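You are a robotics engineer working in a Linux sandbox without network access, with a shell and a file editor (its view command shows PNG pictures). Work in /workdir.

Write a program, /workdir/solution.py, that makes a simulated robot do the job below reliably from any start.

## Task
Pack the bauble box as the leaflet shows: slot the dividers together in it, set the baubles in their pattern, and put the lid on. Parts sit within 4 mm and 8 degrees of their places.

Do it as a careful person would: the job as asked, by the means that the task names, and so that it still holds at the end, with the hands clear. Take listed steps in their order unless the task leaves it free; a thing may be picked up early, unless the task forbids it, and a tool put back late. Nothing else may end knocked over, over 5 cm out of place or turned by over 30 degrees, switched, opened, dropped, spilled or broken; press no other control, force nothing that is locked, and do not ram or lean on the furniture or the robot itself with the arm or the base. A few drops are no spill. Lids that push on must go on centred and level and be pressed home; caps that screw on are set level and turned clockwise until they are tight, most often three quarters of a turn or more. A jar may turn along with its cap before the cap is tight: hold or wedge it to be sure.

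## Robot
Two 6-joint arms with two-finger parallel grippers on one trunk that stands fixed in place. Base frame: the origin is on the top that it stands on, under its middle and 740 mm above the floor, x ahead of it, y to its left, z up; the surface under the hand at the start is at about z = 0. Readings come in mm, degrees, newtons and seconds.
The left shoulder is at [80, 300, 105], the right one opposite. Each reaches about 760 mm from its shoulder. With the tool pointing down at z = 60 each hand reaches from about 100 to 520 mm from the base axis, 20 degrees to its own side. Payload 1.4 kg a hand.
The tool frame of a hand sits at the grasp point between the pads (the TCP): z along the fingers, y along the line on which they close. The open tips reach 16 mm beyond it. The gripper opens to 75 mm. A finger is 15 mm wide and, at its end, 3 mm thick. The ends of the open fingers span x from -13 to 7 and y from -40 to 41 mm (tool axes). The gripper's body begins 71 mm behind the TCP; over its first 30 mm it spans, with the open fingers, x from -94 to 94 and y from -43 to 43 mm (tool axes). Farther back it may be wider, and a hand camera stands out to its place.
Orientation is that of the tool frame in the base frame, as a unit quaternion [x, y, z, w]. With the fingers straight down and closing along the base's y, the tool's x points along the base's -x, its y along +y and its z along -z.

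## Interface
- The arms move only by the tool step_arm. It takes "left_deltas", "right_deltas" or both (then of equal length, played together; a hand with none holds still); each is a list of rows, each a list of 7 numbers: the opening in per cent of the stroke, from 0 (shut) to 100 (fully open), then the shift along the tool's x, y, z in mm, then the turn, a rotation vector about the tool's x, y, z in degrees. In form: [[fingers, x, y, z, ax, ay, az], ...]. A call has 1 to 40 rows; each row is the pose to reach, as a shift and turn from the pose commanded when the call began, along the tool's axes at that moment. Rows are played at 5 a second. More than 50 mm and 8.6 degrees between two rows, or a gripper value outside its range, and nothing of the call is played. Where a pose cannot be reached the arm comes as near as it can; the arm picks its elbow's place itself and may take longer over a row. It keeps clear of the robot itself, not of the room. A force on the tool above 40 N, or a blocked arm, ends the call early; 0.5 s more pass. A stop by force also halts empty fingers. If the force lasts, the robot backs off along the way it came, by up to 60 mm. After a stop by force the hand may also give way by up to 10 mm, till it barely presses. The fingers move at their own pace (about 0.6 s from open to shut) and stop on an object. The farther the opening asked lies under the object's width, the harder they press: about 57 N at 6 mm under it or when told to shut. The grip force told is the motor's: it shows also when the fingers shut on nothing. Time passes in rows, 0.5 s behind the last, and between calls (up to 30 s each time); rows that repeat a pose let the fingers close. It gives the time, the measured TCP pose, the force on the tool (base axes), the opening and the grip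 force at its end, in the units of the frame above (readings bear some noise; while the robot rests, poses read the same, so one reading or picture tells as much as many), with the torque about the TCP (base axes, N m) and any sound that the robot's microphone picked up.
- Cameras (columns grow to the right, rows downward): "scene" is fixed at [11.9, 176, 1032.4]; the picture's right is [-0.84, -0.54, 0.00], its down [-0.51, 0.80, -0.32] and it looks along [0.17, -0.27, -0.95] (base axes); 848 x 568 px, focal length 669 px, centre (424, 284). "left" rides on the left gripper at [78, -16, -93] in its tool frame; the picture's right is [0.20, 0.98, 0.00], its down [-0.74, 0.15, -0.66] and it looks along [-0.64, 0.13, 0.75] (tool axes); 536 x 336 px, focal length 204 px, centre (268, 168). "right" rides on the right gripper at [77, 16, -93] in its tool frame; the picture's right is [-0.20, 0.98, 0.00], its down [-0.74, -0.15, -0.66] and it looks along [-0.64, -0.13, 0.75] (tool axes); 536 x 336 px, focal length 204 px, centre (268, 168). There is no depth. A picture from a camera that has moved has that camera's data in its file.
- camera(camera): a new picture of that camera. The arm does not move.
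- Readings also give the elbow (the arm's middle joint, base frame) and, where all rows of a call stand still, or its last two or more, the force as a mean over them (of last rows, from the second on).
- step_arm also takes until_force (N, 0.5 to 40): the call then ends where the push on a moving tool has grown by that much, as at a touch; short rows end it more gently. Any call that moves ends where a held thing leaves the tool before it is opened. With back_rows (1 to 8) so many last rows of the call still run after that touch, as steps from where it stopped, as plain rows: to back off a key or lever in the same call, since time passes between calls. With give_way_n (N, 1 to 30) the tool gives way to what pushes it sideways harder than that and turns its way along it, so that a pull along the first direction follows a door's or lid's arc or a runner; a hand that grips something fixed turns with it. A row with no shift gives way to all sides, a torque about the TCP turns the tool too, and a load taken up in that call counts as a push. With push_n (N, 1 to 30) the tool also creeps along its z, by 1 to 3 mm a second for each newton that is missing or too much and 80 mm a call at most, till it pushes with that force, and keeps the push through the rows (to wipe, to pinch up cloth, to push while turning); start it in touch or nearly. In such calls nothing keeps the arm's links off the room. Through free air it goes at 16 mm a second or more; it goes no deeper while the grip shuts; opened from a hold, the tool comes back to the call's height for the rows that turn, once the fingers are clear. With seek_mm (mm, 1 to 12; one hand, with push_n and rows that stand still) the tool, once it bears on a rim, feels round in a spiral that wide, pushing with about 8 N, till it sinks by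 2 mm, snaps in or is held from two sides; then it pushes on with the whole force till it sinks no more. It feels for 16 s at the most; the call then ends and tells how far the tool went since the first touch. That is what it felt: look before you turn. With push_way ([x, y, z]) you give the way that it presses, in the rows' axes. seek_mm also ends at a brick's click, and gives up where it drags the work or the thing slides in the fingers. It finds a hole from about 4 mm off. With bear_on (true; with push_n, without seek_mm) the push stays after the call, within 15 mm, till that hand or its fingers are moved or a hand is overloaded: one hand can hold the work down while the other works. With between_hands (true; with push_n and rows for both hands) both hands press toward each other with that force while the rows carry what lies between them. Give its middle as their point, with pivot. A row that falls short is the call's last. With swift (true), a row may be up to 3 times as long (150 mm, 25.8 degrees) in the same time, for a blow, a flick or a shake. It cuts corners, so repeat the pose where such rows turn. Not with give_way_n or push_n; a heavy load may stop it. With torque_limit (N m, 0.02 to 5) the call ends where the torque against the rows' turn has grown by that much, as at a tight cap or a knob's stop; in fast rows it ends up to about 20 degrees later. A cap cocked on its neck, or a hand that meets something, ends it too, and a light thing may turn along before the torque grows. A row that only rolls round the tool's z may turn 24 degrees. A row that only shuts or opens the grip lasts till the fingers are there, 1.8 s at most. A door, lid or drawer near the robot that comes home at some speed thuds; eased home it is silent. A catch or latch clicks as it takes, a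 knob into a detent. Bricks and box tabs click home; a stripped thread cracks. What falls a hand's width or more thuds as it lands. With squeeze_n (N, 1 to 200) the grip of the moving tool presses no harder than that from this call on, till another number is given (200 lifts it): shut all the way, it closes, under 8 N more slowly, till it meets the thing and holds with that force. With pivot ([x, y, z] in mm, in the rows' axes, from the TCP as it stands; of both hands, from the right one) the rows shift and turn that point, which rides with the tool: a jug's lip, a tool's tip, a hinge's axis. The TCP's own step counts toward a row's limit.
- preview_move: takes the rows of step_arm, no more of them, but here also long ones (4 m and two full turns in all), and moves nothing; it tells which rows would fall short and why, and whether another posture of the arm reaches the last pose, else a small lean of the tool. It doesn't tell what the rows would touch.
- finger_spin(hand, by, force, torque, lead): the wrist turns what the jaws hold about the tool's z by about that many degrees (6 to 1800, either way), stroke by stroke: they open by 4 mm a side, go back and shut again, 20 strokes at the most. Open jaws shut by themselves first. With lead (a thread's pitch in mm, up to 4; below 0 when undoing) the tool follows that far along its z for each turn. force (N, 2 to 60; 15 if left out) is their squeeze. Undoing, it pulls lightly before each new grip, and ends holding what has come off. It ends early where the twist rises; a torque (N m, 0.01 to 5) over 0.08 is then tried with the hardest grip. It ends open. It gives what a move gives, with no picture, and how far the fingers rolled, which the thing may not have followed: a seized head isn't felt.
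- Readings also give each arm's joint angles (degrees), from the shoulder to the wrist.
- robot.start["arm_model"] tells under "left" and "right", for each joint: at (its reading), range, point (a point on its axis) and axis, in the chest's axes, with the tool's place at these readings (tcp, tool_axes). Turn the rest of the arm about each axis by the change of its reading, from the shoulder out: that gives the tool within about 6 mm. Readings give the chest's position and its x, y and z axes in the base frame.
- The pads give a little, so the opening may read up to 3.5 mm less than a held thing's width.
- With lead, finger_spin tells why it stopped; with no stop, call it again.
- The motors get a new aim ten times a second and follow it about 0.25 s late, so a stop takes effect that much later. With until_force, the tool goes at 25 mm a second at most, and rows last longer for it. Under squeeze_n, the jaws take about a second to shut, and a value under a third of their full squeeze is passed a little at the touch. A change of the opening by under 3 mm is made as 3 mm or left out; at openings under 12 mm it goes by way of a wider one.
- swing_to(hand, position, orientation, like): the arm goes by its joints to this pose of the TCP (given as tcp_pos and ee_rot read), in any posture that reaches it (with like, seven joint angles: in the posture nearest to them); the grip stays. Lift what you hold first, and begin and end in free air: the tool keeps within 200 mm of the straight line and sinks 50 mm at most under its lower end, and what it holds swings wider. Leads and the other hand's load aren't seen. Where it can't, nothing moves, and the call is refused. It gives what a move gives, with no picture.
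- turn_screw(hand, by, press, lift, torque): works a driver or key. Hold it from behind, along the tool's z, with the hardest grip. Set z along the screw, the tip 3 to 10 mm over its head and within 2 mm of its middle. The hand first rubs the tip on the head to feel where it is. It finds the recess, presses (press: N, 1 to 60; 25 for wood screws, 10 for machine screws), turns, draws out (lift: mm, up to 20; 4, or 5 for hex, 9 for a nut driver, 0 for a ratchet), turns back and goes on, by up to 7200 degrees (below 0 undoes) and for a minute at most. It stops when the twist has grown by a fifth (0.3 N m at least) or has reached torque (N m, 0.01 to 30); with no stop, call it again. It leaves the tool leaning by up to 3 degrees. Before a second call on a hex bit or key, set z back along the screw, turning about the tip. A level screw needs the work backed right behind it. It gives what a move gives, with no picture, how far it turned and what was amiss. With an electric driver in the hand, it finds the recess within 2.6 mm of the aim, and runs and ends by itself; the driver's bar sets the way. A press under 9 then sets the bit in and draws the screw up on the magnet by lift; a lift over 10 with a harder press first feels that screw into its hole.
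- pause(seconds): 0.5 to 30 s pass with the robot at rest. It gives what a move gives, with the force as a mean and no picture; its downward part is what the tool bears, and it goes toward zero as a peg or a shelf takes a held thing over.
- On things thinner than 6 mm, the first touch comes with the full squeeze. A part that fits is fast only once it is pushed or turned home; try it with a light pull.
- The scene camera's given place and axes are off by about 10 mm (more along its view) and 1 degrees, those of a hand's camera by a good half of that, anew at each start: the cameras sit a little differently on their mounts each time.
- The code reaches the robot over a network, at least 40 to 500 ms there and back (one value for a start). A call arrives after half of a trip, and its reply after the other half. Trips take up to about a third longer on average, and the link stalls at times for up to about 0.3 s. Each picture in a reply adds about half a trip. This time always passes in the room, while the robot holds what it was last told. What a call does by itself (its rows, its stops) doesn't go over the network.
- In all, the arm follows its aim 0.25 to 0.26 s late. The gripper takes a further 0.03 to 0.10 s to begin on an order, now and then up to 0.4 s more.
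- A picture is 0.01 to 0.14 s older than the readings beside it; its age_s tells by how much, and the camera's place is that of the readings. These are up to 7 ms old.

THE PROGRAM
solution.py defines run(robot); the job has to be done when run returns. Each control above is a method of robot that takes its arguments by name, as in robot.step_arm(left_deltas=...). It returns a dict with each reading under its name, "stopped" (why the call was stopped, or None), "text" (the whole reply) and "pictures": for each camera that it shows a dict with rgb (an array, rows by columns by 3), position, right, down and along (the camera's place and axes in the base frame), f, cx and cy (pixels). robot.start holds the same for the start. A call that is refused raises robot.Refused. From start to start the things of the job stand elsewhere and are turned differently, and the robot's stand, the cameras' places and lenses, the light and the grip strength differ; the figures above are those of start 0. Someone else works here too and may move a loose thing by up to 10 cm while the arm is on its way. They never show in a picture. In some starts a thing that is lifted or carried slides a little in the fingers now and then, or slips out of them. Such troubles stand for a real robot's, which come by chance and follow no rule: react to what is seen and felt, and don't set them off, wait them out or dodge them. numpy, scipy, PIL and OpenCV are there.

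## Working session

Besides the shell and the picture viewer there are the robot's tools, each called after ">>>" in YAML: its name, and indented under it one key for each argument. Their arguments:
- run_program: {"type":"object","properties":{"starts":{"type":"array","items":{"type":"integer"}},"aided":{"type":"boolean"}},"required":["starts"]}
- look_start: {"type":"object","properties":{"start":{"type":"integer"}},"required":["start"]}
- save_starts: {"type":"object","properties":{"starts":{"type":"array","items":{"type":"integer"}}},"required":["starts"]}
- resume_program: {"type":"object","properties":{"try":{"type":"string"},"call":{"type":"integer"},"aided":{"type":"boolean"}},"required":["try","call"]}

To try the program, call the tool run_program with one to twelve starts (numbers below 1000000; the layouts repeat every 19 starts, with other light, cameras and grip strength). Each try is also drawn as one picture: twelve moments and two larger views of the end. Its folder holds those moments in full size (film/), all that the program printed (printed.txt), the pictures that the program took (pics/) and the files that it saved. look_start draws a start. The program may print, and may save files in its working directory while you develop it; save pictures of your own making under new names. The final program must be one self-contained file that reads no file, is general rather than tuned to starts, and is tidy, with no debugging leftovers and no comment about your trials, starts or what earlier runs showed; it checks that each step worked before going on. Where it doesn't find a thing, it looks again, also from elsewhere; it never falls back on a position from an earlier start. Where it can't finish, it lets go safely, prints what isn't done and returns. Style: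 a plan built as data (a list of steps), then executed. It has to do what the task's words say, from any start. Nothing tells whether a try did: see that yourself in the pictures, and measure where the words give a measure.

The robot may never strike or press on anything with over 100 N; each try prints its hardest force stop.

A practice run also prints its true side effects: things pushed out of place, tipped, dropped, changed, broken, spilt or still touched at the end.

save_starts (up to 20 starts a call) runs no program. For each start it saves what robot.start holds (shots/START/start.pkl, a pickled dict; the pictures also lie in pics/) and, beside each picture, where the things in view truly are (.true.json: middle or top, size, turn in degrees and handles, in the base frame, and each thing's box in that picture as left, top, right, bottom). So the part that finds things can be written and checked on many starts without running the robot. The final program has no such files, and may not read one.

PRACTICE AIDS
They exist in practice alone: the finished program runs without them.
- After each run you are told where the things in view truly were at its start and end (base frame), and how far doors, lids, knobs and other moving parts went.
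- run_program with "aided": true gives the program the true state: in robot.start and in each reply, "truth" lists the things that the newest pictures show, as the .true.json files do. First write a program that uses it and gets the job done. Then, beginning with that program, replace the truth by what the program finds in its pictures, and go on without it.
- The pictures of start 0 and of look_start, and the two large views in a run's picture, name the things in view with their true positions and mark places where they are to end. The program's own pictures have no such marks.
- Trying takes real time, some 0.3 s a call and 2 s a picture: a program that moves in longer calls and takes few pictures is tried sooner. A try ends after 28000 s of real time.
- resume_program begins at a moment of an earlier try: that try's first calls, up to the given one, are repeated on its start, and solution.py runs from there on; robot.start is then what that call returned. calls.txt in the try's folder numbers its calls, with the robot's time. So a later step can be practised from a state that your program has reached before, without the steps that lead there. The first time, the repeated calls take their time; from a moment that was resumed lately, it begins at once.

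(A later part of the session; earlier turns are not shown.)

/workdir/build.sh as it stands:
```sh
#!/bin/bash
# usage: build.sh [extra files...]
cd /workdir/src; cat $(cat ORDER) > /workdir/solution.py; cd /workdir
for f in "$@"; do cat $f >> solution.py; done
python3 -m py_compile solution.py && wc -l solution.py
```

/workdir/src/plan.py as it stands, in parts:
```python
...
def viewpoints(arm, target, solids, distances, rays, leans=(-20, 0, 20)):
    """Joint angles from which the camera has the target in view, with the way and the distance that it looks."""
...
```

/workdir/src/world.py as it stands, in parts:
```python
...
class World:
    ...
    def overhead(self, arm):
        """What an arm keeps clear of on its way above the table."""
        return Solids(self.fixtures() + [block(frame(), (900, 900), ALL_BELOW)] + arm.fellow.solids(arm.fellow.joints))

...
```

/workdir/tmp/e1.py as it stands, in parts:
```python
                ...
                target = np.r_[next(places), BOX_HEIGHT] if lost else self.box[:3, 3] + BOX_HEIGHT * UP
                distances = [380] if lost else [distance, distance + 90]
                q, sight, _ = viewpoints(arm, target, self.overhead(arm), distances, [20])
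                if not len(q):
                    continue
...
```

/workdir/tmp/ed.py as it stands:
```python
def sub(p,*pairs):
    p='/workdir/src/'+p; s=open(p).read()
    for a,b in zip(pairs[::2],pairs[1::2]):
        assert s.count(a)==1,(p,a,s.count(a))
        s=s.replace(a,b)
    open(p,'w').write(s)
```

```bash
cd /workdir && cat src/world.py
```

```text
# What is known of the table.

PARKED = np.array([-40.0, -15.0, 100.0, 70.0, 90.0, 0.0])
ROBOT_FEET = [rod([0, 0, 0], [-20, 0, 700], 45)] + [rod([60, y, 0], [60, y, 70], 45) for y in (-300, 300)]
ROBOT_FEET += [rod([60, y - 80, 0], [60, y + 80, 0], 50) for y in (-300, 300)]
BOARD_HALF, BOARD_TO_GROOVES = (140.0, 105.0), 96.0
DIMPLES = grid((14, -48, -110), (-64, 0, 64), (IN_DIMPLE,)).T


def bump(place, width):
    """A weight for each cell of the map that falls off around a place."""
    return np.exp(-0.5 * np.sum(((MAP - np.asarray(place)[:2]) / width) ** 2, axis=2))


def levelled(pose, z=0.0):
    return flat_pose(pose[0, 3], pose[1, 3], z, yaw_of(pose))


class World:
    """The arms, and what is known of the things on the table."""

    def __init__(self, robot, parts):
        self.robot, self.calibration, self.parts = robot, Calibration(), parts
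        self.arms = {side: Arm(robot, side) for side in ("left", "right")}
        self.box, self.lanes, self.boards, self.leaflet_foot, self.left_edge = None, 0.0, {}, 450.0, 580.0
        self.loose, self.packed, self.done, self.dimples, self.unread, self.disturbed = [], {}, set(), [], [], False
        self.unseen, self.wood, self.lookouts = bump((300, 50), (170, 380)), np.zeros(MAP.shape[:2]), []
        for arm in self.arms.values():
            arm.fellow = self.arms["left" if arm.side == "right" else "right"]
            self.calibration.enrol(arm)
            self.calibration.see_tips(arm, View(robot.start["pictures"][arm.side]))

    def fixtures(self):
        """The table, the leaflet's slope, the walls behind and beside the table, and the robot's own feet."""
        return [block(frame(None, [300, 0, -100]), (900, 900), 100),
                block(frame(ry(18), [self.leaflet_foot + 10, 100, 0]), (10, 900), 290),
                block(frame(None, [self.leaflet_foot + 290, 0, 0]), (100, 900), 900),
                block(frame(None, [300, self.left_edge + 85, 0]), (900, 100), 900),
                *ROBOT_FEET]

    def overhead(self, arm):
        """What an arm keeps clear of on its way above the table."""
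        return Solids(self.fixtures() + [block(frame(), (900, 900), ALL_BELOW)] + arm.fellow.solids(arm.fellow.joints))

    def around(self, without=None, extra=()):
        """What a hand keeps clear of down among the things."""
        items = self.fixtures() + [block(board, BOARD_HALF, BOARD_TOP) for board in self.boards.values()] + list(extra)
        items += [(self.box @ frame(None, (low + high) / 2), (high - low) / 2, 0.0)
                  for low, high in np.array(wall_blocks())]
        items += [solid for thing in self.loose if thing is not without for solid in thing.solids(thing.pose)]
        items += [solid for step, thing in self.packed.items() if thing is not without
                  for solid in thing.solids(self.box @ step.place)]
        return Solids(items)

    def beside(self, arm, without=None):
        """The same, with the other arm parked."""
        return self.around(without, arm.fellow.solids(PARKED))

    def hider(self, view):
        """A test for the points that the box's walls or its dividers hide in a picture."""
        blocks, back = wall_blocks(), inverse(self.box)
        for step in self.packed:
            if step.kind is Divider:
                corners = apply(step.place, Divider.CORNERS)
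                blocks.append([corners.min(axis=0), corners.max(axis=0)])
        return lambda points: shadowed(apply(back, points), apply(back, view.pose[:3, 3]), blocks)

    def in_box(self, place):
        return np.abs(apply(inverse(self.box), place)[:2]).max() < BOX_INNER

    def lies_at(self, thing, step):
        return np.linalg.norm(thing.place - apply(self.box, step.place[:3, 3])) < 15.0

    def held(self):
        """The grasp of the hand that holds a part, if one does."""
        return self.arms["left"].held or self.arms["right"].held

    def rest_height(self, place):
        """How high the centre of a bauble lies that rests at a place."""
        if self.in_box(place):
            return IN_BOX
        if any(np.linalg.norm(dimple[:2] - place[:2]) < 12 for dimple in self.dimples):
            return IN_DIMPLE
        on_board = any((np.abs(apply(inverse(board), place)[:2]) < BOARD_HALF).all() for board in self.boards.values())
        return BOARD_TOP + BALL if on_board else ON_TABLE

    def park(self, arm):
        if np.abs(arm.joints - PARKED).max() > 5.0:
            arm.go(PARKED, self.overhead(arm))

    def go(self, arm, goal, **options):
        """Takes an arm through free air, with the other one out of its way."""
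        self.park(arm.fellow)
        arm.go(goal, self.overhead(arm), **options)

    def look_at(self, target, distances, sights=(-UP,), earlier=(), rays=(15, 24)):
        """Pictures a target along one of the sights, as nearly as may be, and not along the earlier ones."""
        options, apart = [], 12.0 if self.in_box(target) else 32.0
        for arm in [self.held().arm] if self.held() else self.arms.values():
            solids = Solids(self.fixtures() + [block(frame(), (900, 900), ALL_BELOW)] + arm.fellow.solids(PARKED))
            q, sight, distance = viewpoints(arm, target, solids, distances, rays)
            cost = 0.5 * angle_between(sight[:, None], np.array(sights)).min(axis=1) + 0.15 * distance
            cost += 3.0 * (travel(arm.joints, q) + travel(arm.fellow.joints, PARKED))
            for old in earlier:
                cost += 1.2 * np.maximum(apart - angle_between(sight, old), 0.0)
            options += [(cost.min(), arm.side, q[np.argmin(cost)])] if len(q) else []
        if not options:
            raise Failure("no camera can get a view of that place")
        _, side, goal = min(options)
        self.go(self.arms[side], goal)
        view = self.arms[side].look()
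        view.sight = unit(target - view.pose[:3, 3])
        return view

    def circle_box(self, arm):
        """Pictures the box from postures that differ, until the arm's errors are known; gives the views."""
        views, done, lost = [], [], self.box is None
        places = itertools.cycle([(320, 60), (300, 200), (300, -100), (200, 60), (400, 60)])
        for distance in (380, 200, 300, 220, 260, 200, 330, 240, 300, 200, 280, 340):
            if self.calibration.knows(arm):
                break
            self.park(arm.fellow)
            target = np.r_[next(places), BOX_HEIGHT] if lost else self.box[:3, 3] + BOX_HEIGHT * UP
            q, sight, _ = viewpoints(arm, target, self.overhead(arm), [380] if lost else [distance, distance + 90], [20])
            if not len(q):
                continue
            novelty = np.min([np.linalg.norm((q - old) * [1, 1, 1, 0.7, 1, 0.4], axis=1) for old in done]
                             + [np.full(len(q), 55.0)], axis=0)
            done.append(q[np.argmax(novelty - 0.6 * angle_between(sight, -UP) - 6.0 * travel(arm.joints, q))])
            self.go(arm, done[-1])
            views.append(arm.look())
            self.calibration.see_tips(arm, views[-1])
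            fit = find_box(views[-1], rough=True)
            lost = fit is None and (self.box is None or not lost)
            if fit is not None:
                self.calibration.see_box(arm, fit)
                self.box = levelled(arm.pose @ arm.mount @ fit.pose)
        return views

    def calibrate(self):
        """Learns both arms' errors from views of the box, and gives the views."""
        for arm in self.arms.values():
            arm.swing(arm.joints)
        views = [view for arm in 2 * list(self.arms.values()) for view in self.circle_box(arm)]
        for arm in self.arms.values():
            if not self.calibration.knows(arm, 2, 0):
                raise Failure(f"the {arm.side} camera didn't find the box")
        for view in views:
            view.tool = view.arm.errors.tool(*view.state)
            view.pose = view.tool @ view.arm.mount
        return views

    def see_box(self, view, anywhere=True):
        """The box as this picture has it, or None; keeps track of its place and of the way that its guides run."""
        fit = fit_box(view, self.box, False, (10, 5, 3, 2), True) if self.wanted(Divider, "green") == 0 else None
        fit = fit or fit_box(view, self.box, False, (10, 5, 3, 2)) or (find_box(view) if anywhere else None)
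        if fit is None:
            return None
        place = fit.place @ frame(rz(90.0 * np.round(wrap(yaw_of(self.box) - yaw_of(fit.place)) / 90.0)))
        if not self.packed:
            (red, seen), (other_red, other_seen) = (lane_redness(view, place @ frame(rz(turn))) for turn in (0, 90))
            self.lanes = min(self.lanes, 1.0) + red / (seen + 10.0) - other_red / (other_seen + 10.0)
            if self.lanes < 0.0:
                place, self.lanes = place @ frame(rz(90)), -self.lanes
        self.box = levelled(place)
        return place

    def box_stays(self, view):
        """Whether a picture from close by still shows the box where it was."""
        fit = fit_box(view, self.box, False, (10, 5, 3, 2))
        return fit is not None and np.linalg.norm(fit.place[:3, 3] - self.box[:3, 3]) < 12.0

    def look_at_box(self, spot=(0.0, 0.0, BOX_HEIGHT), distances=(200, 240, 290), sights=(-UP,), earlier=()):
        """A picture of a spot in the box, and the box as it has it. The sights are given in the box's axes."""
        earlier, wide = list(earlier), False
        for _ in range(6):
            target = apply(self.box, spot)
            view = self.look_at(target, (330, 390) if wide else distances, sights @ self.box[:3, :3].T, earlier)
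            place = self.see_box(view)
            if place is not None and not wide and np.linalg.norm(apply(place, spot) - target) < 25.0:
                self.see_cells(view, place)
                return view, place
            wide, earlier = place is None, earlier + [view.sight] * (place is None)
        raise Failure("the box isn't to be seen")

    def see_cells(self, view, box):
        """Takes note of baubles that have fallen into the box."""
        if self.wanted(Divider, "green") == 0:
            for step in self.parts:
                if step.kind is Bauble and step not in self.packed:
                    centre = apply(box, step.place[:3, 3])
                    colour = occupant(view, centre, self.hider(view))
                    if colour and len(self.known(Bauble, colour)) < self.wanted(Bauble, colour):
                        self.take_in(Bauble(colour, frame(None, centre), 3.0))

    def lose(self, thing):
        """Forgets a part that isn't where it was; it is looked for around there."""
        self.loose = [other for other in self.loose if other is not thing]
        self.unseen += bump(thing.place, 90.0)

    def wanted(self, kind, colour):
        """How many such parts are still to be packed."""
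        return sum(step.kind is kind and step.colour == colour and step not in self.packed for step in self.parts)

    def known(self, kind, colour):
        return [thing for thing in self.loose if isinstance(thing, kind) and thing.colour == colour]

    def open_ground(self, view, kind):
        """The cells of the map on which such a loose part may be looked for in this picture."""
        spots = np.dstack([MAP, np.full(MAP.shape[:2], 24.0)])
        taken = ROBOT_FEET + [block(self.box, (BOX_HALF + 8,) * 2, 60)]
        taken += [ball(apply(lid.pose, 10 * UP), 45.0) for lid in self.known(Lid, "pink")]
        if kind is Bauble:
            taken += [block(thing.pose, (DIVIDER_HALF, 8.0), 60) for thing in self.loose if isinstance(thing, Divider)]
        if len(self.boards) == 2:
            middle = np.mean([board[1, 3] for board in self.boards.values()])
            taken.append(block(frame(None, [self.leaflet_foot + 200, middle, 0]), (200, 270), 60))
        return (Solids(taken).gaps(spots) > 6.0) & (np.linalg.norm(spots - view.pose[:3, 3], axis=2) < 480)

    def see_table(self, view):
        """Keeps track of how far the table is known to reach, and of where it has been looked over."""
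        table, sight = view.from_above(np.float32(view.table), 0.0)
        rows = np.nonzero((cv2.erode(table, np.ones((3, 3), np.uint8)) > 0.9).sum(axis=0) > 15)[0]
        self.left_edge = max([self.left_edge, *MAP[0, rows, 1]])
        distance = np.linalg.norm(np.dstack([MAP, 0 * table]) - view.pose[:3, 3], axis=2)
        self.unseen *= 1.0 - 0.85 * cv2.erode(sight, np.ones((17, 17), np.uint8)) * ramp(-distance, -520, -380)
        wood = view.from_above(view.shade("wood"), BOARD_TOP)[0]
        self.wood = np.maximum(self.wood, cv2.erode(wood, np.ones((3, 3), np.uint8)))

    def note(self, view):
        """Brings what is known of the loose parts up to date with a picture. Baubles wait till the boards are known."""
        other = view.arm.fellow.solids(view.other_joints, 0.0)
        for thing in self.loose:
            if thing.missing(view, self.around(thing, other)):
                self.lose(thing)
        sorts = dict.fromkeys((step.kind, step.colour) for step in self.parts if step not in self.packed)
        for kind, colour in sorted(sorts, key=lambda sort: sort[0] is Bauble):
            if kind is Bauble and len(self.boards) < 2:
                self.unread.append(view)
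                break
            for thing in kind.find(self, view, colour):
                if Solids(other).gaps(np.linspace(thing.place, view.pose[:3, 3], 20)).min() > 0:
                    self.take_in(thing)
            if kind is Divider and not any(step.colour == colour for step in self.packed):
                self.place_board(colour)

    def take_in(self, thing):
        for old in self.known(type(thing), thing.colour):
            if isinstance(thing, Lid) or np.linalg.norm(old.place - thing.place) < 30.0:
                return old.merge(thing)
        self.loose.append(thing)

    def rested(self, sphere):
        """Sets a sighted bauble down on what lies under it; false if its outline speaks against every such place."""
        heights = np.array([IN_DIMPLE, IN_BOX, ON_TABLE, BOARD_TOP + BALL])
        heights = [z for z in heights if self.rest_height(sphere.at_height(z, 0.0)) == z and sphere.sound(z, z)]
        if heights:
            sphere.centre = sphere.at_height(min(heights, key=lambda z: abs(z - sphere.free[2])))
        return bool(heights) or (sphere.doubt < 2.0 and sphere.sound(ON_TABLE, ALL_BELOW))

    def place_board(self, colour):
        """Two dividers in their grooves tell where their board and its dimples are; the leaflet stands behind."""
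        for first, second in itertools.combinations(self.known(Divider, colour), 2):
            if np.abs(np.abs(apply(inverse(first.pose), second.place)) - [0, 48, 0]).max() < 8:
                yaw = np.mean([wrap(yaw_of(divider.pose) + 90.0, 180.0) for divider in (first, second)])
                middle = flat_pose(*(first.place + second.place)[:2] / 2, 0.0, yaw)
                self.boards[colour] = middle @ frame(None, [-BOARD_TO_GROOVES, 0, 0])
                self.leaflet_foot = max(apply(board, [158.0, 0, 0])[0] for board in self.boards.values())
                if colour == "green":
                    self.dimples = list(apply(self.boards[colour], DIMPLES))

    def inspect(self, thing):
        """Looks closely at a loose part; one that can't be made out there is forgotten."""
        earlier, seen = [], False
        for _ in range(3):
            view = self.look_at(thing.place, thing.DISTANCES, thing.sights(), earlier)
            earlier.append(view.sight)
            self.note(view)
            if thing not in self.loose:
                return False
            seen = thing.refit(self, view) or seen
            if seen and thing.sure():
                break
        if not seen:
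            self.lose(thing)
        return seen

    def search(self, enough, looks=12):
        """Looks over the table, each time where least is known of it, until enough is found."""
        for _ in range(looks):
            if enough():
                break
            for board in self.boards.values():
                self.wood *= (np.abs((MAP - board[:2, 3]) @ board[:2, :2]) > np.add(BOARD_HALF, 25.0)).any(axis=2)
            ground = (MAP[..., 0] < self.leaflet_foot + 20) & (MAP[..., 1] < self.left_edge + 60)
            weight = cv2.GaussianBlur(np.float32((self.unseen + 3.0 * self.wood) * ground), (0, 0), 20.0)
            spot = np.r_[MAP[np.unravel_index(np.argmax(weight), weight.shape)], 20.0]
            earlier = [sight for old, sight in self.lookouts if np.linalg.norm(old - spot) < 130]
            self.unseen *= 1.0 - 0.5 * bump(spot, 70.0)
            self.wood *= 1.0 - 0.5 * bump(spot, 70.0)
            try:
                view = self.look_at(spot, (270, 310, 360), [unit([0.4, 0.0, -1.0])], earlier[-3:], (20, 28))
            except Failure:
                continue
            self.lookouts.append((spot, view.sight))
            self.see_box(view, anywhere=False)
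            self.see_table(view)
            self.note(view)
        return enough()

    def all_known(self):
        sorts = {(step.kind, step.colour) for step in self.parts}
        return all(len(self.known(*sort)) >= self.wanted(*sort) for sort in sorts)

    def survey(self):
        """Finds the box, then the boards by their dividers, then the other parts."""
        views = self.calibrate()
        self.unseen = bump(self.box[:3, 3] + [40, 0, 0], (170, 330))
        for view in views:
            self.see_box(view)
            self.see_table(view)
            self.note(view)
        self.unseen = np.sqrt(self.unseen * bump(self.box[:3, 3] + [40, 0, 0], (170, 330)))
        if not self.search(lambda: len(self.boards) == 2, 20):
            raise Failure("the dividers aren't to be found")
        while self.unread:
            self.note(self.unread.pop(0))
        self.search(self.all_known, 6)
```

```bash
cd /workdir/tmp && python3 - <<'E'
from ed import sub
sub('world.py', """            q, sight, _ = viewpoints(arm, target, self.overhead(arm), [380] if lost else [distance, distance + 90], [20])
""", """            distances = [380] if lost else [distance, distance + 90]
            q, sight, _ = viewpoints(arm, target, self.overhead(arm), distances, [20])
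""")
E
cd /workdir && cat src/calib.py src/job.py
```

```text
FINGER_END = np.array([5.7, 1.7, 16.0])


class Errors:
    """How an arm truly stands for its readings; the values may be a stack of guesses."""

    SPREAD = np.r_[[0.8, 1.0, 1.0, 2.5, 2.0, 2.0], [0.5] * 3, [6.0] * 3, 0.4, 0.6, 15.0, 8.0, 6.0, 0.06, 0.25]
    PLAY = 0.17

    def __init__(self, values, motors, given_mount):
        self.values, self.motors = values, motors
        turn = rx(values[..., 6]) @ ry(values[..., 7]) @ rz(values[..., 8])
        self.mount = frame(given_mount[:3, :3] @ turn, given_mount[:3, 3] + values[..., 9:12])
        turn = rx(values[..., 12]) @ ry(values[..., 13] - 1.1)
        self.stand = frame(turn, motors.base + values[..., 14:17]) @ frame(None, -motors.base)

    def offsets(self, q, slack=0.0):
        """True minus read joint angles: a constant part, the links' flex under their weight and the gears' play."""
        q2, q3, q4, q5 = np.moveaxis(np.radians(q)[..., 1:5], -1, 0)
        tilt, none = np.sin(q2 + q3 + q4), 0.0 * q2
        flex = np.stack([none, 0.4 + 0.32 * np.sin(q2), 0.9 * np.sin(q2 + q3 - 0.25) - 0.5,
                         0.35 * tilt + 0.15 * np.tanh(tilt / 0.1), 0.7 * np.cos(q5), none], axis=-1)
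        play = (self.PLAY + self.values[..., 17:18]) * slack * np.eye(6)[0]
        return self.values[..., :6] + (1.0 + self.values[..., 18:19]) * flex + play

    def tool(self, read, slack=0.0):
        return self.stand @ self.motors.tool(read + self.offsets(read, slack))


class Calibration:
    """Least squares for both arms' errors, from their fingertips and from views of the box."""

    COUNT = len(Errors.SPREAD)

    def __init__(self):
        self.spread = np.tile(Errors.SPREAD, 2)
        self.values, self.prior = np.zeros(2 * self.COUNT), np.zeros(2 * self.COUNT)
        self.sightings, self.cost, self.arms, self.viewers, self.last_view = [], 0.0, [], [], None

    def slots(self, arm):
        return np.arange(self.COUNT) + (0 if arm.side == "left" else self.COUNT)

    def enrol(self, arm):
        """Straight ahead of its shoulder, an arm's readings tell the tool's place well."""
        self.arms.append(arm)
        places = [arm.motors.base + offset for offset in ([200, 0, -55], [390, 0, -55], [300, 0, 35])]
        reads = [arm.motors.solve(frame(DOWN, place)) for place in places]

        def misses_of(values):
            errors = arm.errors_for(values)
            return np.hstack([errors.tool(read)[:, :3, 3] - place for read, place in zip(reads, places)]) / 1.6

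        self.add(self.slots(arm), misses_of, np.inf)

    def add(self, slots, misses_of, gate):
        """Takes in a sighting, given as a function from values to scaled misses, if it goes with the others."""
        sightings, values = self.sightings + [(slots, misses_of)], self.values.copy()
        for _ in range(4):
            total, pull = np.diag(self.spread ** -2.0), (values - self.prior) / self.spread ** 2
            cost = (values - self.prior) @ pull
            for where, function in sightings:
                miss = function(values[where] + np.vstack([np.zeros(len(where)), 0.01 * np.eye(len(where))]))
                slope = (miss[1:] - miss[0]) / 0.01
                total[np.ix_(where, where)] += slope @ slope.T
                pull[where] += slope @ miss[0]
                cost += miss[0] @ miss[0]
            step = np.linalg.solve(total, pull)
            values, cost = values - step, cost - step @ pull
            if np.abs(step).max() < 0.3:
                break
        if cost - self.cost > gate:
            return False
        self.sightings, self.values, self.cost = sightings, values, cost
        for arm in self.arms:
            arm.correct(values[self.slots(arm)])
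        return True

    def see_tips(self, arm, view):
        """Learns the camera's mount from the fingertips in a picture."""
        centre, f = view.centre, view.f
        for side in (-1, 1):
            end = (FINGER_END + [0, arm.opening / 2, 0]) * [1, side, 1]
            pixel = find_tip(view, view.pixels(apply(inverse(arm.mount), end)))

            def misses_of(values, end=end, pixel=pixel):
                seen = apply(inverse(arm.errors_for(values).mount), end)
                return (centre + f * seen[:, :2] / seen[:, 2:] - pixel) / 0.5

            if pixel is not None:
                self.add(self.slots(arm), misses_of, 20.0)

    def see_box(self, arm, fit):
        """Learns from a view of the box.

        If it doesn't go with the last ones, the box has been moved, and may have begun to in the view before.
        """
        back, turn = inverse(fit.pose), fit.pose[:3, :3].T
        carry = np.block([[turn, np.zeros((3, 3))], [np.radians(np.cross(back[:3, 3], turn.T).T), turn]])
        noise = fit.covariance + carry @ np.diag([0.14] * 3 + [0.45] * 3) ** 2 @ carry.T
        scale, read, slack, yaw = np.linalg.inv(np.linalg.cholesky(noise)), arm.read, arm.slack, yaw_of(fit.place)

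        def misses_of(values):
            errors = arm.errors_for(values[:, :-3])
            box = frame(rz(yaw + wrap(values[:, -1] - yaw, 90.0)), np.c_[values[:, -3:-1], np.zeros(len(values))])
            change = back @ inverse(errors.tool(read, slack) @ errors.mount) @ box
            turns = np.degrees(change[:, [2, 0, 1], [1, 2, 0]] - change[:, [1, 2, 0], [2, 0, 1]]) / 2
            return np.c_[turns, change[:, :3, 3]] @ scale.T

        count = len(self.values)
        if not (self.viewers and self.add(np.r_[self.slots(arm), count - 3:count], misses_of, 30.0)):
            self.values, self.prior = (np.r_[old, fit.place[:2, 3], yaw] for old in (self.values, self.prior))
            self.spread = np.r_[self.spread, 200.0, 200.0, 40.0]
            if self.viewers and self.viewers[-1]:
                self.viewers[-1].pop()
                self.sightings = [sighting for sighting in self.sightings if sighting[1] is not self.last_view]
            self.viewers.append([])
            if not self.add(np.r_[self.slots(arm), count:count + 3], misses_of, 20.0):
                return
        self.viewers[-1].append(arm)
        self.last_view = misses_of

    def knows(self, arm, links=3, latest=2):
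        """Whether an arm has enough views that go together, and enough of the box where it stands now."""
        counts = [viewers.count(arm) for viewers in self.viewers]
        return sum(count - 1 for count in counts if count) >= links and counts[-1] >= latest


# The plan, and working through it.


class Step:
    """One step of the leaflet: a part, and its place in the box's frame."""

    def __init__(self, kind, colour, where, x, y, z, yaw=0.0):
        self.kind, self.colour, self.place = kind, colour, flat_pose(x, y, z, yaw)
        self.name = f"{colour} {kind.NAME} {where}"


CELLS = 2 * LANE
PLAN = [
    Step(Divider, "red", "in the first guides", 0, -LANE, BOX_FLOOR),
    Step(Divider, "red", "in the second guides", 0, LANE, BOX_FLOOR),
    Step(Divider, "green", "in the first notches", -LANE, 0, BOX_FLOOR, 90),
    Step(Divider, "green", "in the second notches", LANE, 0, BOX_FLOOR, 90),
    Step(Bauble, "silver", "in the middle", 0, 0, IN_BOX),
    Step(Bauble, "gold", "at the first side", CELLS, 0, IN_BOX),
    Step(Bauble, "gold", "at the second side", 0, CELLS, IN_BOX),
    Step(Bauble, "gold", "at the third side", -CELLS, 0, IN_BOX),
    Step(Bauble, "gold", "at the fourth side", 0, -CELLS, IN_BOX),
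    Step(Bauble, "red", "in the first corner", CELLS, CELLS, IN_BOX),
    Step(Bauble, "red", "in the second corner", -CELLS, CELLS, IN_BOX),
    Step(Bauble, "red", "in the third corner", -CELLS, -CELLS, IN_BOX),
    Step(Bauble, "red", "in the fourth corner", CELLS, -CELLS, IN_BOX),
    Step(Lid, "pink", "on the box", 0, 0, LID_SEAT),
]
TRIES = 8


def choose(world, step):
    """A loose part for a step, freshly looked at."""
    for _ in range(6):
        if not world.search(lambda: world.known(step.kind, step.colour)):
            break
        known, goal = world.known(step.kind, step.colour), apply(world.box, step.place[:3, 3])
        strays = [thing for thing in known if world.in_box(thing.place)]
        thing = min(strays or known, key=lambda thing: 1000 * thing.failures + np.linalg.norm(thing.place - goal))
        if world.inspect(thing):
            return thing
    raise Failure(f"no {step.colour} {step.kind.NAME} is to be found")


def awkward(world, bauble, grasp):
    """Whether a bauble had better be moved into a dimple before it is taken by its cap."""
    strained = grasp is None or (grasp.cost > 15.0 and world.rest_height(bauble.place) != IN_DIMPLE)
    return not world.in_box(bauble.place) and (strained or bauble.tilt > 20.0)


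def relay(world, bauble, goal):
    """Moves a bauble into an empty dimple, turning its cap up on the way; false if there is no such move."""
    others = [thing.place for thing in world.loose if thing is not bauble]
    dimples = [dimple for dimple in world.dimples if all(np.linalg.norm(dimple - place) > 30 for place in others)]
    for grasp, dimple in plan_relay(world, bauble, goal, dimples)[:4]:
        if np.linalg.norm(dimple - bauble.place) > 10.0:
            dimple = empty_dimple(world.look_at(dimple, (170, 200, 240)), dimple)
        if dimple is not None:
            pick(world, grasp)
            pose, _ = righting(world, grasp.arm, bauble, grasp.in_hand[:3, 2], dimple + 0.5 * UP)
            put_down(world, grasp, moved(pose, dimple + 0.5 * UP - apply(pose, grasp.in_hand[:3, 3])))
            return True
    return False


def fetch(world, step):
    """Gets a step's part into a hand that can also set it in its place."""
    thing = choose(world, step)
    for _ in range(4):
        goal = world.box @ step.place
        grasp = plan_grasp(world, thing, goal)
        if step.kind is Bauble and awkward(world, thing, grasp) and relay(world, thing, goal):
            if not world.inspect(thing):
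                break
        elif grasp is not None:
            pick(world, grasp)
            return grasp
        else:
            break
    thing.failures += 1
    raise Failure(f"no hand can take the {step.colour} {step.kind.NAME} to its place")


def deliver(world, step, grasp):
    """Sets a held part in its place, or back where it came from if that can't be done."""
    unconfirmed = None
    for _ in range(4):
        put = bring_over(world, grasp, step.place)
        if put is None:
            break
        aimed = world.box[:3, 3]
        if step.kind.set_in(grasp.arm, put):
            still = unconfirmed is not None and np.linalg.norm(aimed - unconfirmed) < 6.0
            if still or step.kind is not Divider or world.box_stays(grasp.look()):
                world.packed[step] = grasp.thing
                return let_go(grasp)
            unconfirmed = aimed
        rise(grasp.arm)
    put_back(world, grasp)
    raise Failure("it doesn't go in")


def check(world, step):
    """Looks whether a part sits in its place; if it doesn't, it counts as loose again, unless it is past helping."""
    world.done.discard(step)
    thing = world.packed[step]
    thing.askew = not thing.sits(world, step.place)
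    if thing.askew and not thing.past_helping():
        world.loose.append(world.packed.pop(step))
        thing.failures += 1
        raise Failure(f"the {step.name} doesn't sit right")
    world.done.add(step)


def right_baubles(world):
    """Rolls the baubles that lean in the box back up."""
    for bauble in [thing for thing in world.loose if isinstance(thing, Bauble) and world.in_box(thing.place)]:
        for _ in range(4):
            if bauble.past_helping() or not world.inspect(bauble) or bauble.tilt < 10.0:
                break
            roll_back(world, bauble)
            bauble.askew = False


def do(world, step):
    """Gets a step's part into its place and checks it. Before the box is shut, all baubles are checked again."""
    if not world.held():
        right_baubles(world)
    lodgers = [thing for thing in world.known(step.kind, step.colour)
               if world.lies_at(thing, step) and (thing.past_helping() or not thing.askew)]
    if world.held():
        deliver(world, step, world.held())
    elif lodgers and step not in world.packed:
        world.loose.remove(lodgers[0])
        world.packed[step] = lodgers[0]
    elif step not in world.packed:
        for earlier in PLAN if step.kind is Lid else ():
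            if earlier.kind is Bauble:
                check(world, earlier)
        deliver(world, step, fetch(world, step))
    check(world, step)


def next_step(world):
    """The first step that isn't done; but a part in the hand, or one that has fallen into the box, comes first."""
    steps = [step for step in PLAN if step not in world.done]
    strays = [thing for thing in world.loose if world.in_box(thing.place)]
    for thing in [world.held().thing] if world.held() else strays:
        own = [step for step in steps if isinstance(thing, step.kind) and step.colour == thing.colour]
        if own and steps[0].kind is own[0].kind and steps[0] not in world.packed:
            return min(own, key=lambda step: not world.lies_at(thing, step))
    return steps[0]


def recover(world, keep_hold):
    """Gets the hands up and away, and looks for what has slipped out of them."""
    for arm in world.arms.values():
        if arm.held:
            arm.set_grip(0.0)
        if arm.held and not arm.held.holding():
            arm.held.thing.lay(arm.pose @ arm.held.in_hand)
            world.lose(arm.held.thing)
            arm.held, world.disturbed = None, True
        if not arm.held and arm.grip == 0.0:
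            arm.set_grip(max(arm.opening + 6.0, 18.0))
        rise(arm)
    if world.held() and not keep_hold:
        put_back(world, world.held())
    for arm in world.arms.values():
        if not arm.held:
            world.park(arm)
    if world.disturbed:
        world.look_at_box()
        world.search(world.all_known)
        world.disturbed = False


def work(world):
    """Works through the plan; a step that fails is tried again, from a safe posture."""
    failures, in_a_row = collections.Counter(), 0
    while len(world.boards) == 2 and len(world.done) < len(PLAN) and max(failures.values(), default=0) < TRIES:
        step = next_step(world)
        try:
            if in_a_row:
                recover(world, keep_hold=in_a_row % 3 > 0)
                step = next_step(world)
            do(world, step)
            in_a_row = 0
        except (Failure, world.robot.Refused) as trouble:
            print(f"{step.name}: {trouble}")
            failures[step], in_a_row = failures[step] + 1, in_a_row + 1


def leave(world):
    """Sets down what is still held, and takes the hands away."""
    if world.held():
        put_back(world, world.held())
    for arm in world.arms.values():
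        rise(arm)
        world.park(arm)


def run(robot):
    world = World(robot, PLAN)
    for stage in (World.survey, work, leave):
        for _ in range(3):
            try:
                stage(world)
                break
            except (Failure, robot.Refused) as trouble:
                print(trouble)
    undone = [step.name for step in PLAN if step not in world.done or world.packed[step].askew]
    print("Not done: " + "; ".join(undone) if undone else "The box is packed.")
```

```bash
cd /workdir && cat src/hands.py
```

```text
# Picking up and setting down.

ROUND_THE_BALL = Jaws(50.0, 46.0, 10, 30.0, 44.0)


class Grasp:
    """An arm's grasp on a part: first as planned, then as held."""

    def __init__(self, arm, thing, pose, jaws, cost):
        self.arm, self.thing, self.jaws, self.cost = arm, thing, jaws, cost
        self.in_hand, self.origin = inverse(pose) @ thing.pose, thing.pose

    def balls(self):
        return np.c_[apply(self.in_hand, self.thing.COVER[:, :3]), self.thing.COVER[:, 3]]

    def holding(self):
        return self.jaws.least < self.arm.opening < self.jaws.most

    def look(self):
        """A picture with the part in the hand, which also tells how it sits there now."""
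        view = self.arm.look()
        if not self.holding():
            raise Failure(f"{self.thing.name} has slipped out")
        self.in_hand = self.thing.in_hand(view, self.in_hand)
        view.hide(apply(view.tool @ self.in_hand, self.thing.CORNERS))
        return view


def plan_grasp(world, thing, goal):
    """The best grasp that takes a part from where it is to a goal, or None."""
    (holds, costs), grasps = thing.holds(), []
    takes, puts = (pose @ thing.SAME[:, None] @ holds for pose in (thing.pose, goal))
    jaws = thing.JAWS._replace(open=thing.JAWS.release - 2.0) if world.in_box(thing.place) else thing.JAWS
    for arm in world.arms.values():
        solids = world.beside(arm, thing)
        total = effort(arm, takes, thing.lift(thing.pose), solids, jaws.open) + costs + thing.shunned(takes)
        if np.isfinite(total.min()):
            total += effort(arm, puts, thing.lift(goal), solids, jaws.release).min(axis=0)
            grasps.append(Grasp(arm, thing, takes[np.unravel_index(np.argmin(total), total.shape)], jaws, total.min()))
    return min((grasp for grasp in grasps if np.isfinite(grasp.cost)), key=lambda grasp: grasp.cost, default=None)


def round_the_ball(world, arm, bauble, centre, opening, depths=(9.0,)):
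    """Tool poses with the fingers on both sides of a ball, so far beyond the TCP, and their costs."""
    heading, pitch, depth = grid(range(0, 360, 10), range(-45, 56, 5), depths)
    turn = hand_turn(heading, pitch)
    poses = frame(turn, centre - turn[..., 2] * depth[:, None])
    costs = effort(arm, poses, bauble.lift(frame(None, centre)), world.beside(arm, bauble), opening)
    return poses, costs + (pitch / 30) ** 2 + 2.0 * (depth - min(depths))


def righting(world, arm, bauble, caps, dimple):
    """For caps given in the tool frame, the best tool pose at a dimple and its cost, with the tilt that is left."""
    poses, costs = round_the_ball(world, arm, bauble, dimple, ROUND_THE_BALL.release)
    total = costs + 1.5 * np.degrees(np.arccos(np.clip(caps @ poses[:, 2, :3].T, -1, 1)))
    return poses[np.argmin(total, axis=-1)], total.min(axis=-1)


def plan_relay(world, bauble, goal, dimples):
    """A grasp round a bauble, and the dimple to set it into, more upright and in reach for its way to the goal."""
    start, options, jaws = bauble.pose, [], ROUND_THE_BALL
    takes = {arm: round_the_ball(world, arm, bauble, bauble.place, jaws.open, (9.0, 13.0))
             for arm in world.arms.values()}
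    for dimple in dimples:
        bauble.pose = frame(None, dimple)
        onward = plan_grasp(world, bauble, goal)
        bauble.pose = start
        for arm, (poses, costs) in takes.items():
            caps = bauble.axis @ poses[:, :3, :3]
            total = costs + righting(world, arm, bauble, caps, dimple)[1] + 300.0 * ramp(np.abs(caps[:, 1]), 0.55, 1.0)
            total += bauble.shunned(poses) + (onward.cost if onward else 100.0)
            options.append((Grasp(arm, bauble, poses[np.argmin(total)], jaws, total.min()), dimple))
    return sorted((option for option in options if np.isfinite(option[0].cost)), key=lambda option: option[0].cost)


def rise(arm):
    """Lifts a hand straight up until it is above everything, or as far as it can go."""
    balls = arm.balls(arm.opening)
    wanted = ALL_BELOW + 4.0 - (apply(arm.pose, balls[:, :3])[:, 2] - balls[:, 3]).min()
    for height in np.arange(wanted, 2.0, -6.0):
        if arm.margin(arm.chain.solve(arm.above(arm.pose, height))) > 0.0:
            if not arm.line(arm.above(arm.pose, height), pace=10, free=False):
                raise Failure(f"the {arm.side} arm stopped: {arm.stopped}")
            return


def come_down(arm, pose, *stations):
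    """Lowers the tool onto a pose, lining it up at these heights above it; false if something is in the way."""
    for height in (*stations, 0.0):
        stage = arm.above(pose, height)
        arm.line(stage, pace=9 if height else 5, free=height > 12.0)
        if arm.pose[2, 3] > stage[2, 3] + 8.0:
            return False
        arm.settle(stage, *((0.8, 2.5, 3) if height else (0.9, 1.5, 2)))
    return np.linalg.norm(arm.pose[:3, 3] - pose[:3, 3]) < 5.5


def pick(world, grasp):
    """Takes a part up, after a last look at it from just above."""
    arm, thing = grasp.arm, grasp.thing
    arm.grip = grasp.jaws.open
    world.go(arm, arm.above(thing.pose @ inverse(grasp.in_hand), thing.lift(thing.pose)))
    view = arm.look()
    if not thing.refit(world, view) and thing.missing(view, world.around(thing)):
        world.lose(thing)
        raise Failure(f"{thing.name} is gone")
    shift = thing.place - grasp.origin[:3, 3]
    if np.linalg.norm(shift) > 8.0 or angle_between(grasp.origin[:3, 2], thing.pose[:3, 2]) > 12.0:
        raise Failure(f"{thing.name} doesn't lie as it did")
    pose = moved(grasp.origin @ inverse(grasp.in_hand), shift)
    thing.tried.append(pose)
    thing.lay(thing.pose)
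    if not come_down(arm, pose, 20.0 if world.in_box(thing.place) else 14.0):
        raise Failure(f"the fingers don't get down to {thing.name}")
    arm.set_grip(0.0, squeeze_n=grasp.jaws.squeeze)
    if not grasp.holding():
        raise Failure(f"the fingers missed {thing.name}")
    grasp.origin, grasp.in_hand = thing.pose, thing.clamped(inverse(arm.pose) @ thing.pose)
    arm.held = grasp
    world.loose.remove(thing)
    thing.tried.pop()
    grasp.look()
    arm.line(arm.above(arm.pose, thing.lift(thing.pose)), pace=10, free=False)
    if not grasp.holding():
        raise Failure(f"{thing.name} has slipped out")


def roll_back(world, bauble):
    """Rolls a bauble that leans in its cell toward upright, with a stroke of the shut fingertips over its ball."""
    way, turn = -unit(bauble.axis * [1, 1, 0]), hand_turn(*grid(range(0, 360, 10), (10, 20, 30)))
    starts = frame(turn, bauble.place + 2.0 * way + (BALL - 2.5) * UP - turn @ (FINGER_END * [1, 0, 1]))
    stroke = min(0.55 * bauble.tilt, 14.0) * (way - 0.2 * UP)
    ends = np.array([starts, moved(starts, stroke)])
    costs = {arm: effort(arm, ends, 36.0, world.beside(arm, bauble), 0.0).sum(axis=0) + 5.0 * turn[..., 0] @ way
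             for arm in world.arms.values()}
    arm = min(costs, key=lambda arm: costs[arm].min())
    if not np.isfinite(costs[arm].min()):
        raise Failure(f"no hand can reach {bauble.name}")
    start, seen = starts[np.argmin(costs[arm])], bauble.place
    arm.grip = 0.0
    world.go(arm, arm.above(start, 36.0))
    bauble.refit(world, arm.look())
    start = moved(start, bauble.place - seen)
    come_down(arm, start, 12.0)
    arm.line(moved(start, stroke), pace=2, free=False)
    bauble.lay(bauble.pose)
    rise(arm)


def bring_over(world, grasp, place):
    """Brings a held part above its place in the box, and gives the tool pose that sets it there."""
    arm, thing = grasp.arm, grasp.thing
    for _ in range(5):
        goal = world.box @ place
        puts = goal @ thing.SAME @ inverse(grasp.in_hand)
        costs = effort(arm, puts, thing.lift(goal), world.beside(arm), grasp.jaws.release)
        if not np.isfinite(costs.min()):
            return None
        way = np.argmin(costs + 0.5 * travel(arm.joints, arm.chain.solve(puts)))
        world.go(arm, arm.above(puts[way], thing.lift(goal)))
        box = world.see_box(grasp.look())
        if box is None:
            world.look_at_box()
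            continue
        goal = frame((world.box @ place)[:3, :3], apply(box, place[:3, 3]))
        put = goal @ thing.SAME[way] @ inverse(grasp.in_hand)
        if (strides([puts[way], put]) < [4.0, 8.0]).all():
            return put
    raise Failure("the box doesn't keep still under the hand")


def wiggle(arm, pose, radius):
    """Feels round in a small circle, bearing lightly on what is in the way, and goes on down to a pose."""
    middle = moved(pose, max(arm.pose[2, 3] - 5.0 - pose[2, 3], 0.0) * UP)
    arm.line(*[moved(middle, radius * rz(angle)[:, 0]) for angle in range(0, 361, 60)], pose, pace=4, free=False)


def slide_home(arm, put, free_height, stages, force, slack):
    """Lowers a part that has to find its way in; false if it stays caught above its place."""
    arm.line(arm.above(put, free_height))
    arm.settle(arm.above(put, free_height), 0.6, 2.5, 4)
    for height in stages:
        stage = arm.above(put, height)
        arm.line(stage, pace=4, free=False)
        for radius in (1.5, 2.5, 4.0, None):
            if arm.pose[2, 3] < stage[2, 3] + 4.0:
                break
            if radius is None:
                return False
            wiggle(arm, stage, radius)
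    arm.line(put, pace=4, free=False)
    return arm.press(force)[2, 3] < put[2, 3] + slack


def let_go(grasp):
    grasp.arm.set_grip(grasp.jaws.release)
    grasp.arm.held = None
    rise(grasp.arm)


def put_down(world, grasp, pose):
    """Sets a held part down outside the box, with the tool at a pose."""
    arm, thing = grasp.arm, grasp.thing
    world.go(arm, arm.above(pose, thing.lift(pose @ grasp.in_hand)))
    centre = apply(pose, grasp.in_hand[:3, 3])
    grasp.look()
    pose = moved(pose, centre - apply(pose, grasp.in_hand[:3, 3]))
    thing.set_down(arm, pose)
    thing.lay(arm.pose @ grasp.in_hand)
    world.loose.append(thing)
    let_go(grasp)


def put_back(world, grasp):
    put_down(world, grasp, grasp.origin @ inverse(grasp.in_hand))
```

```bash
cd /workdir && ./build.sh src/dev.py && python3 -c "import ast;ast.parse(open('solution.py').read())" && wc -l solution.py
```

```text
2534 solution.py
2534 solution.py
```

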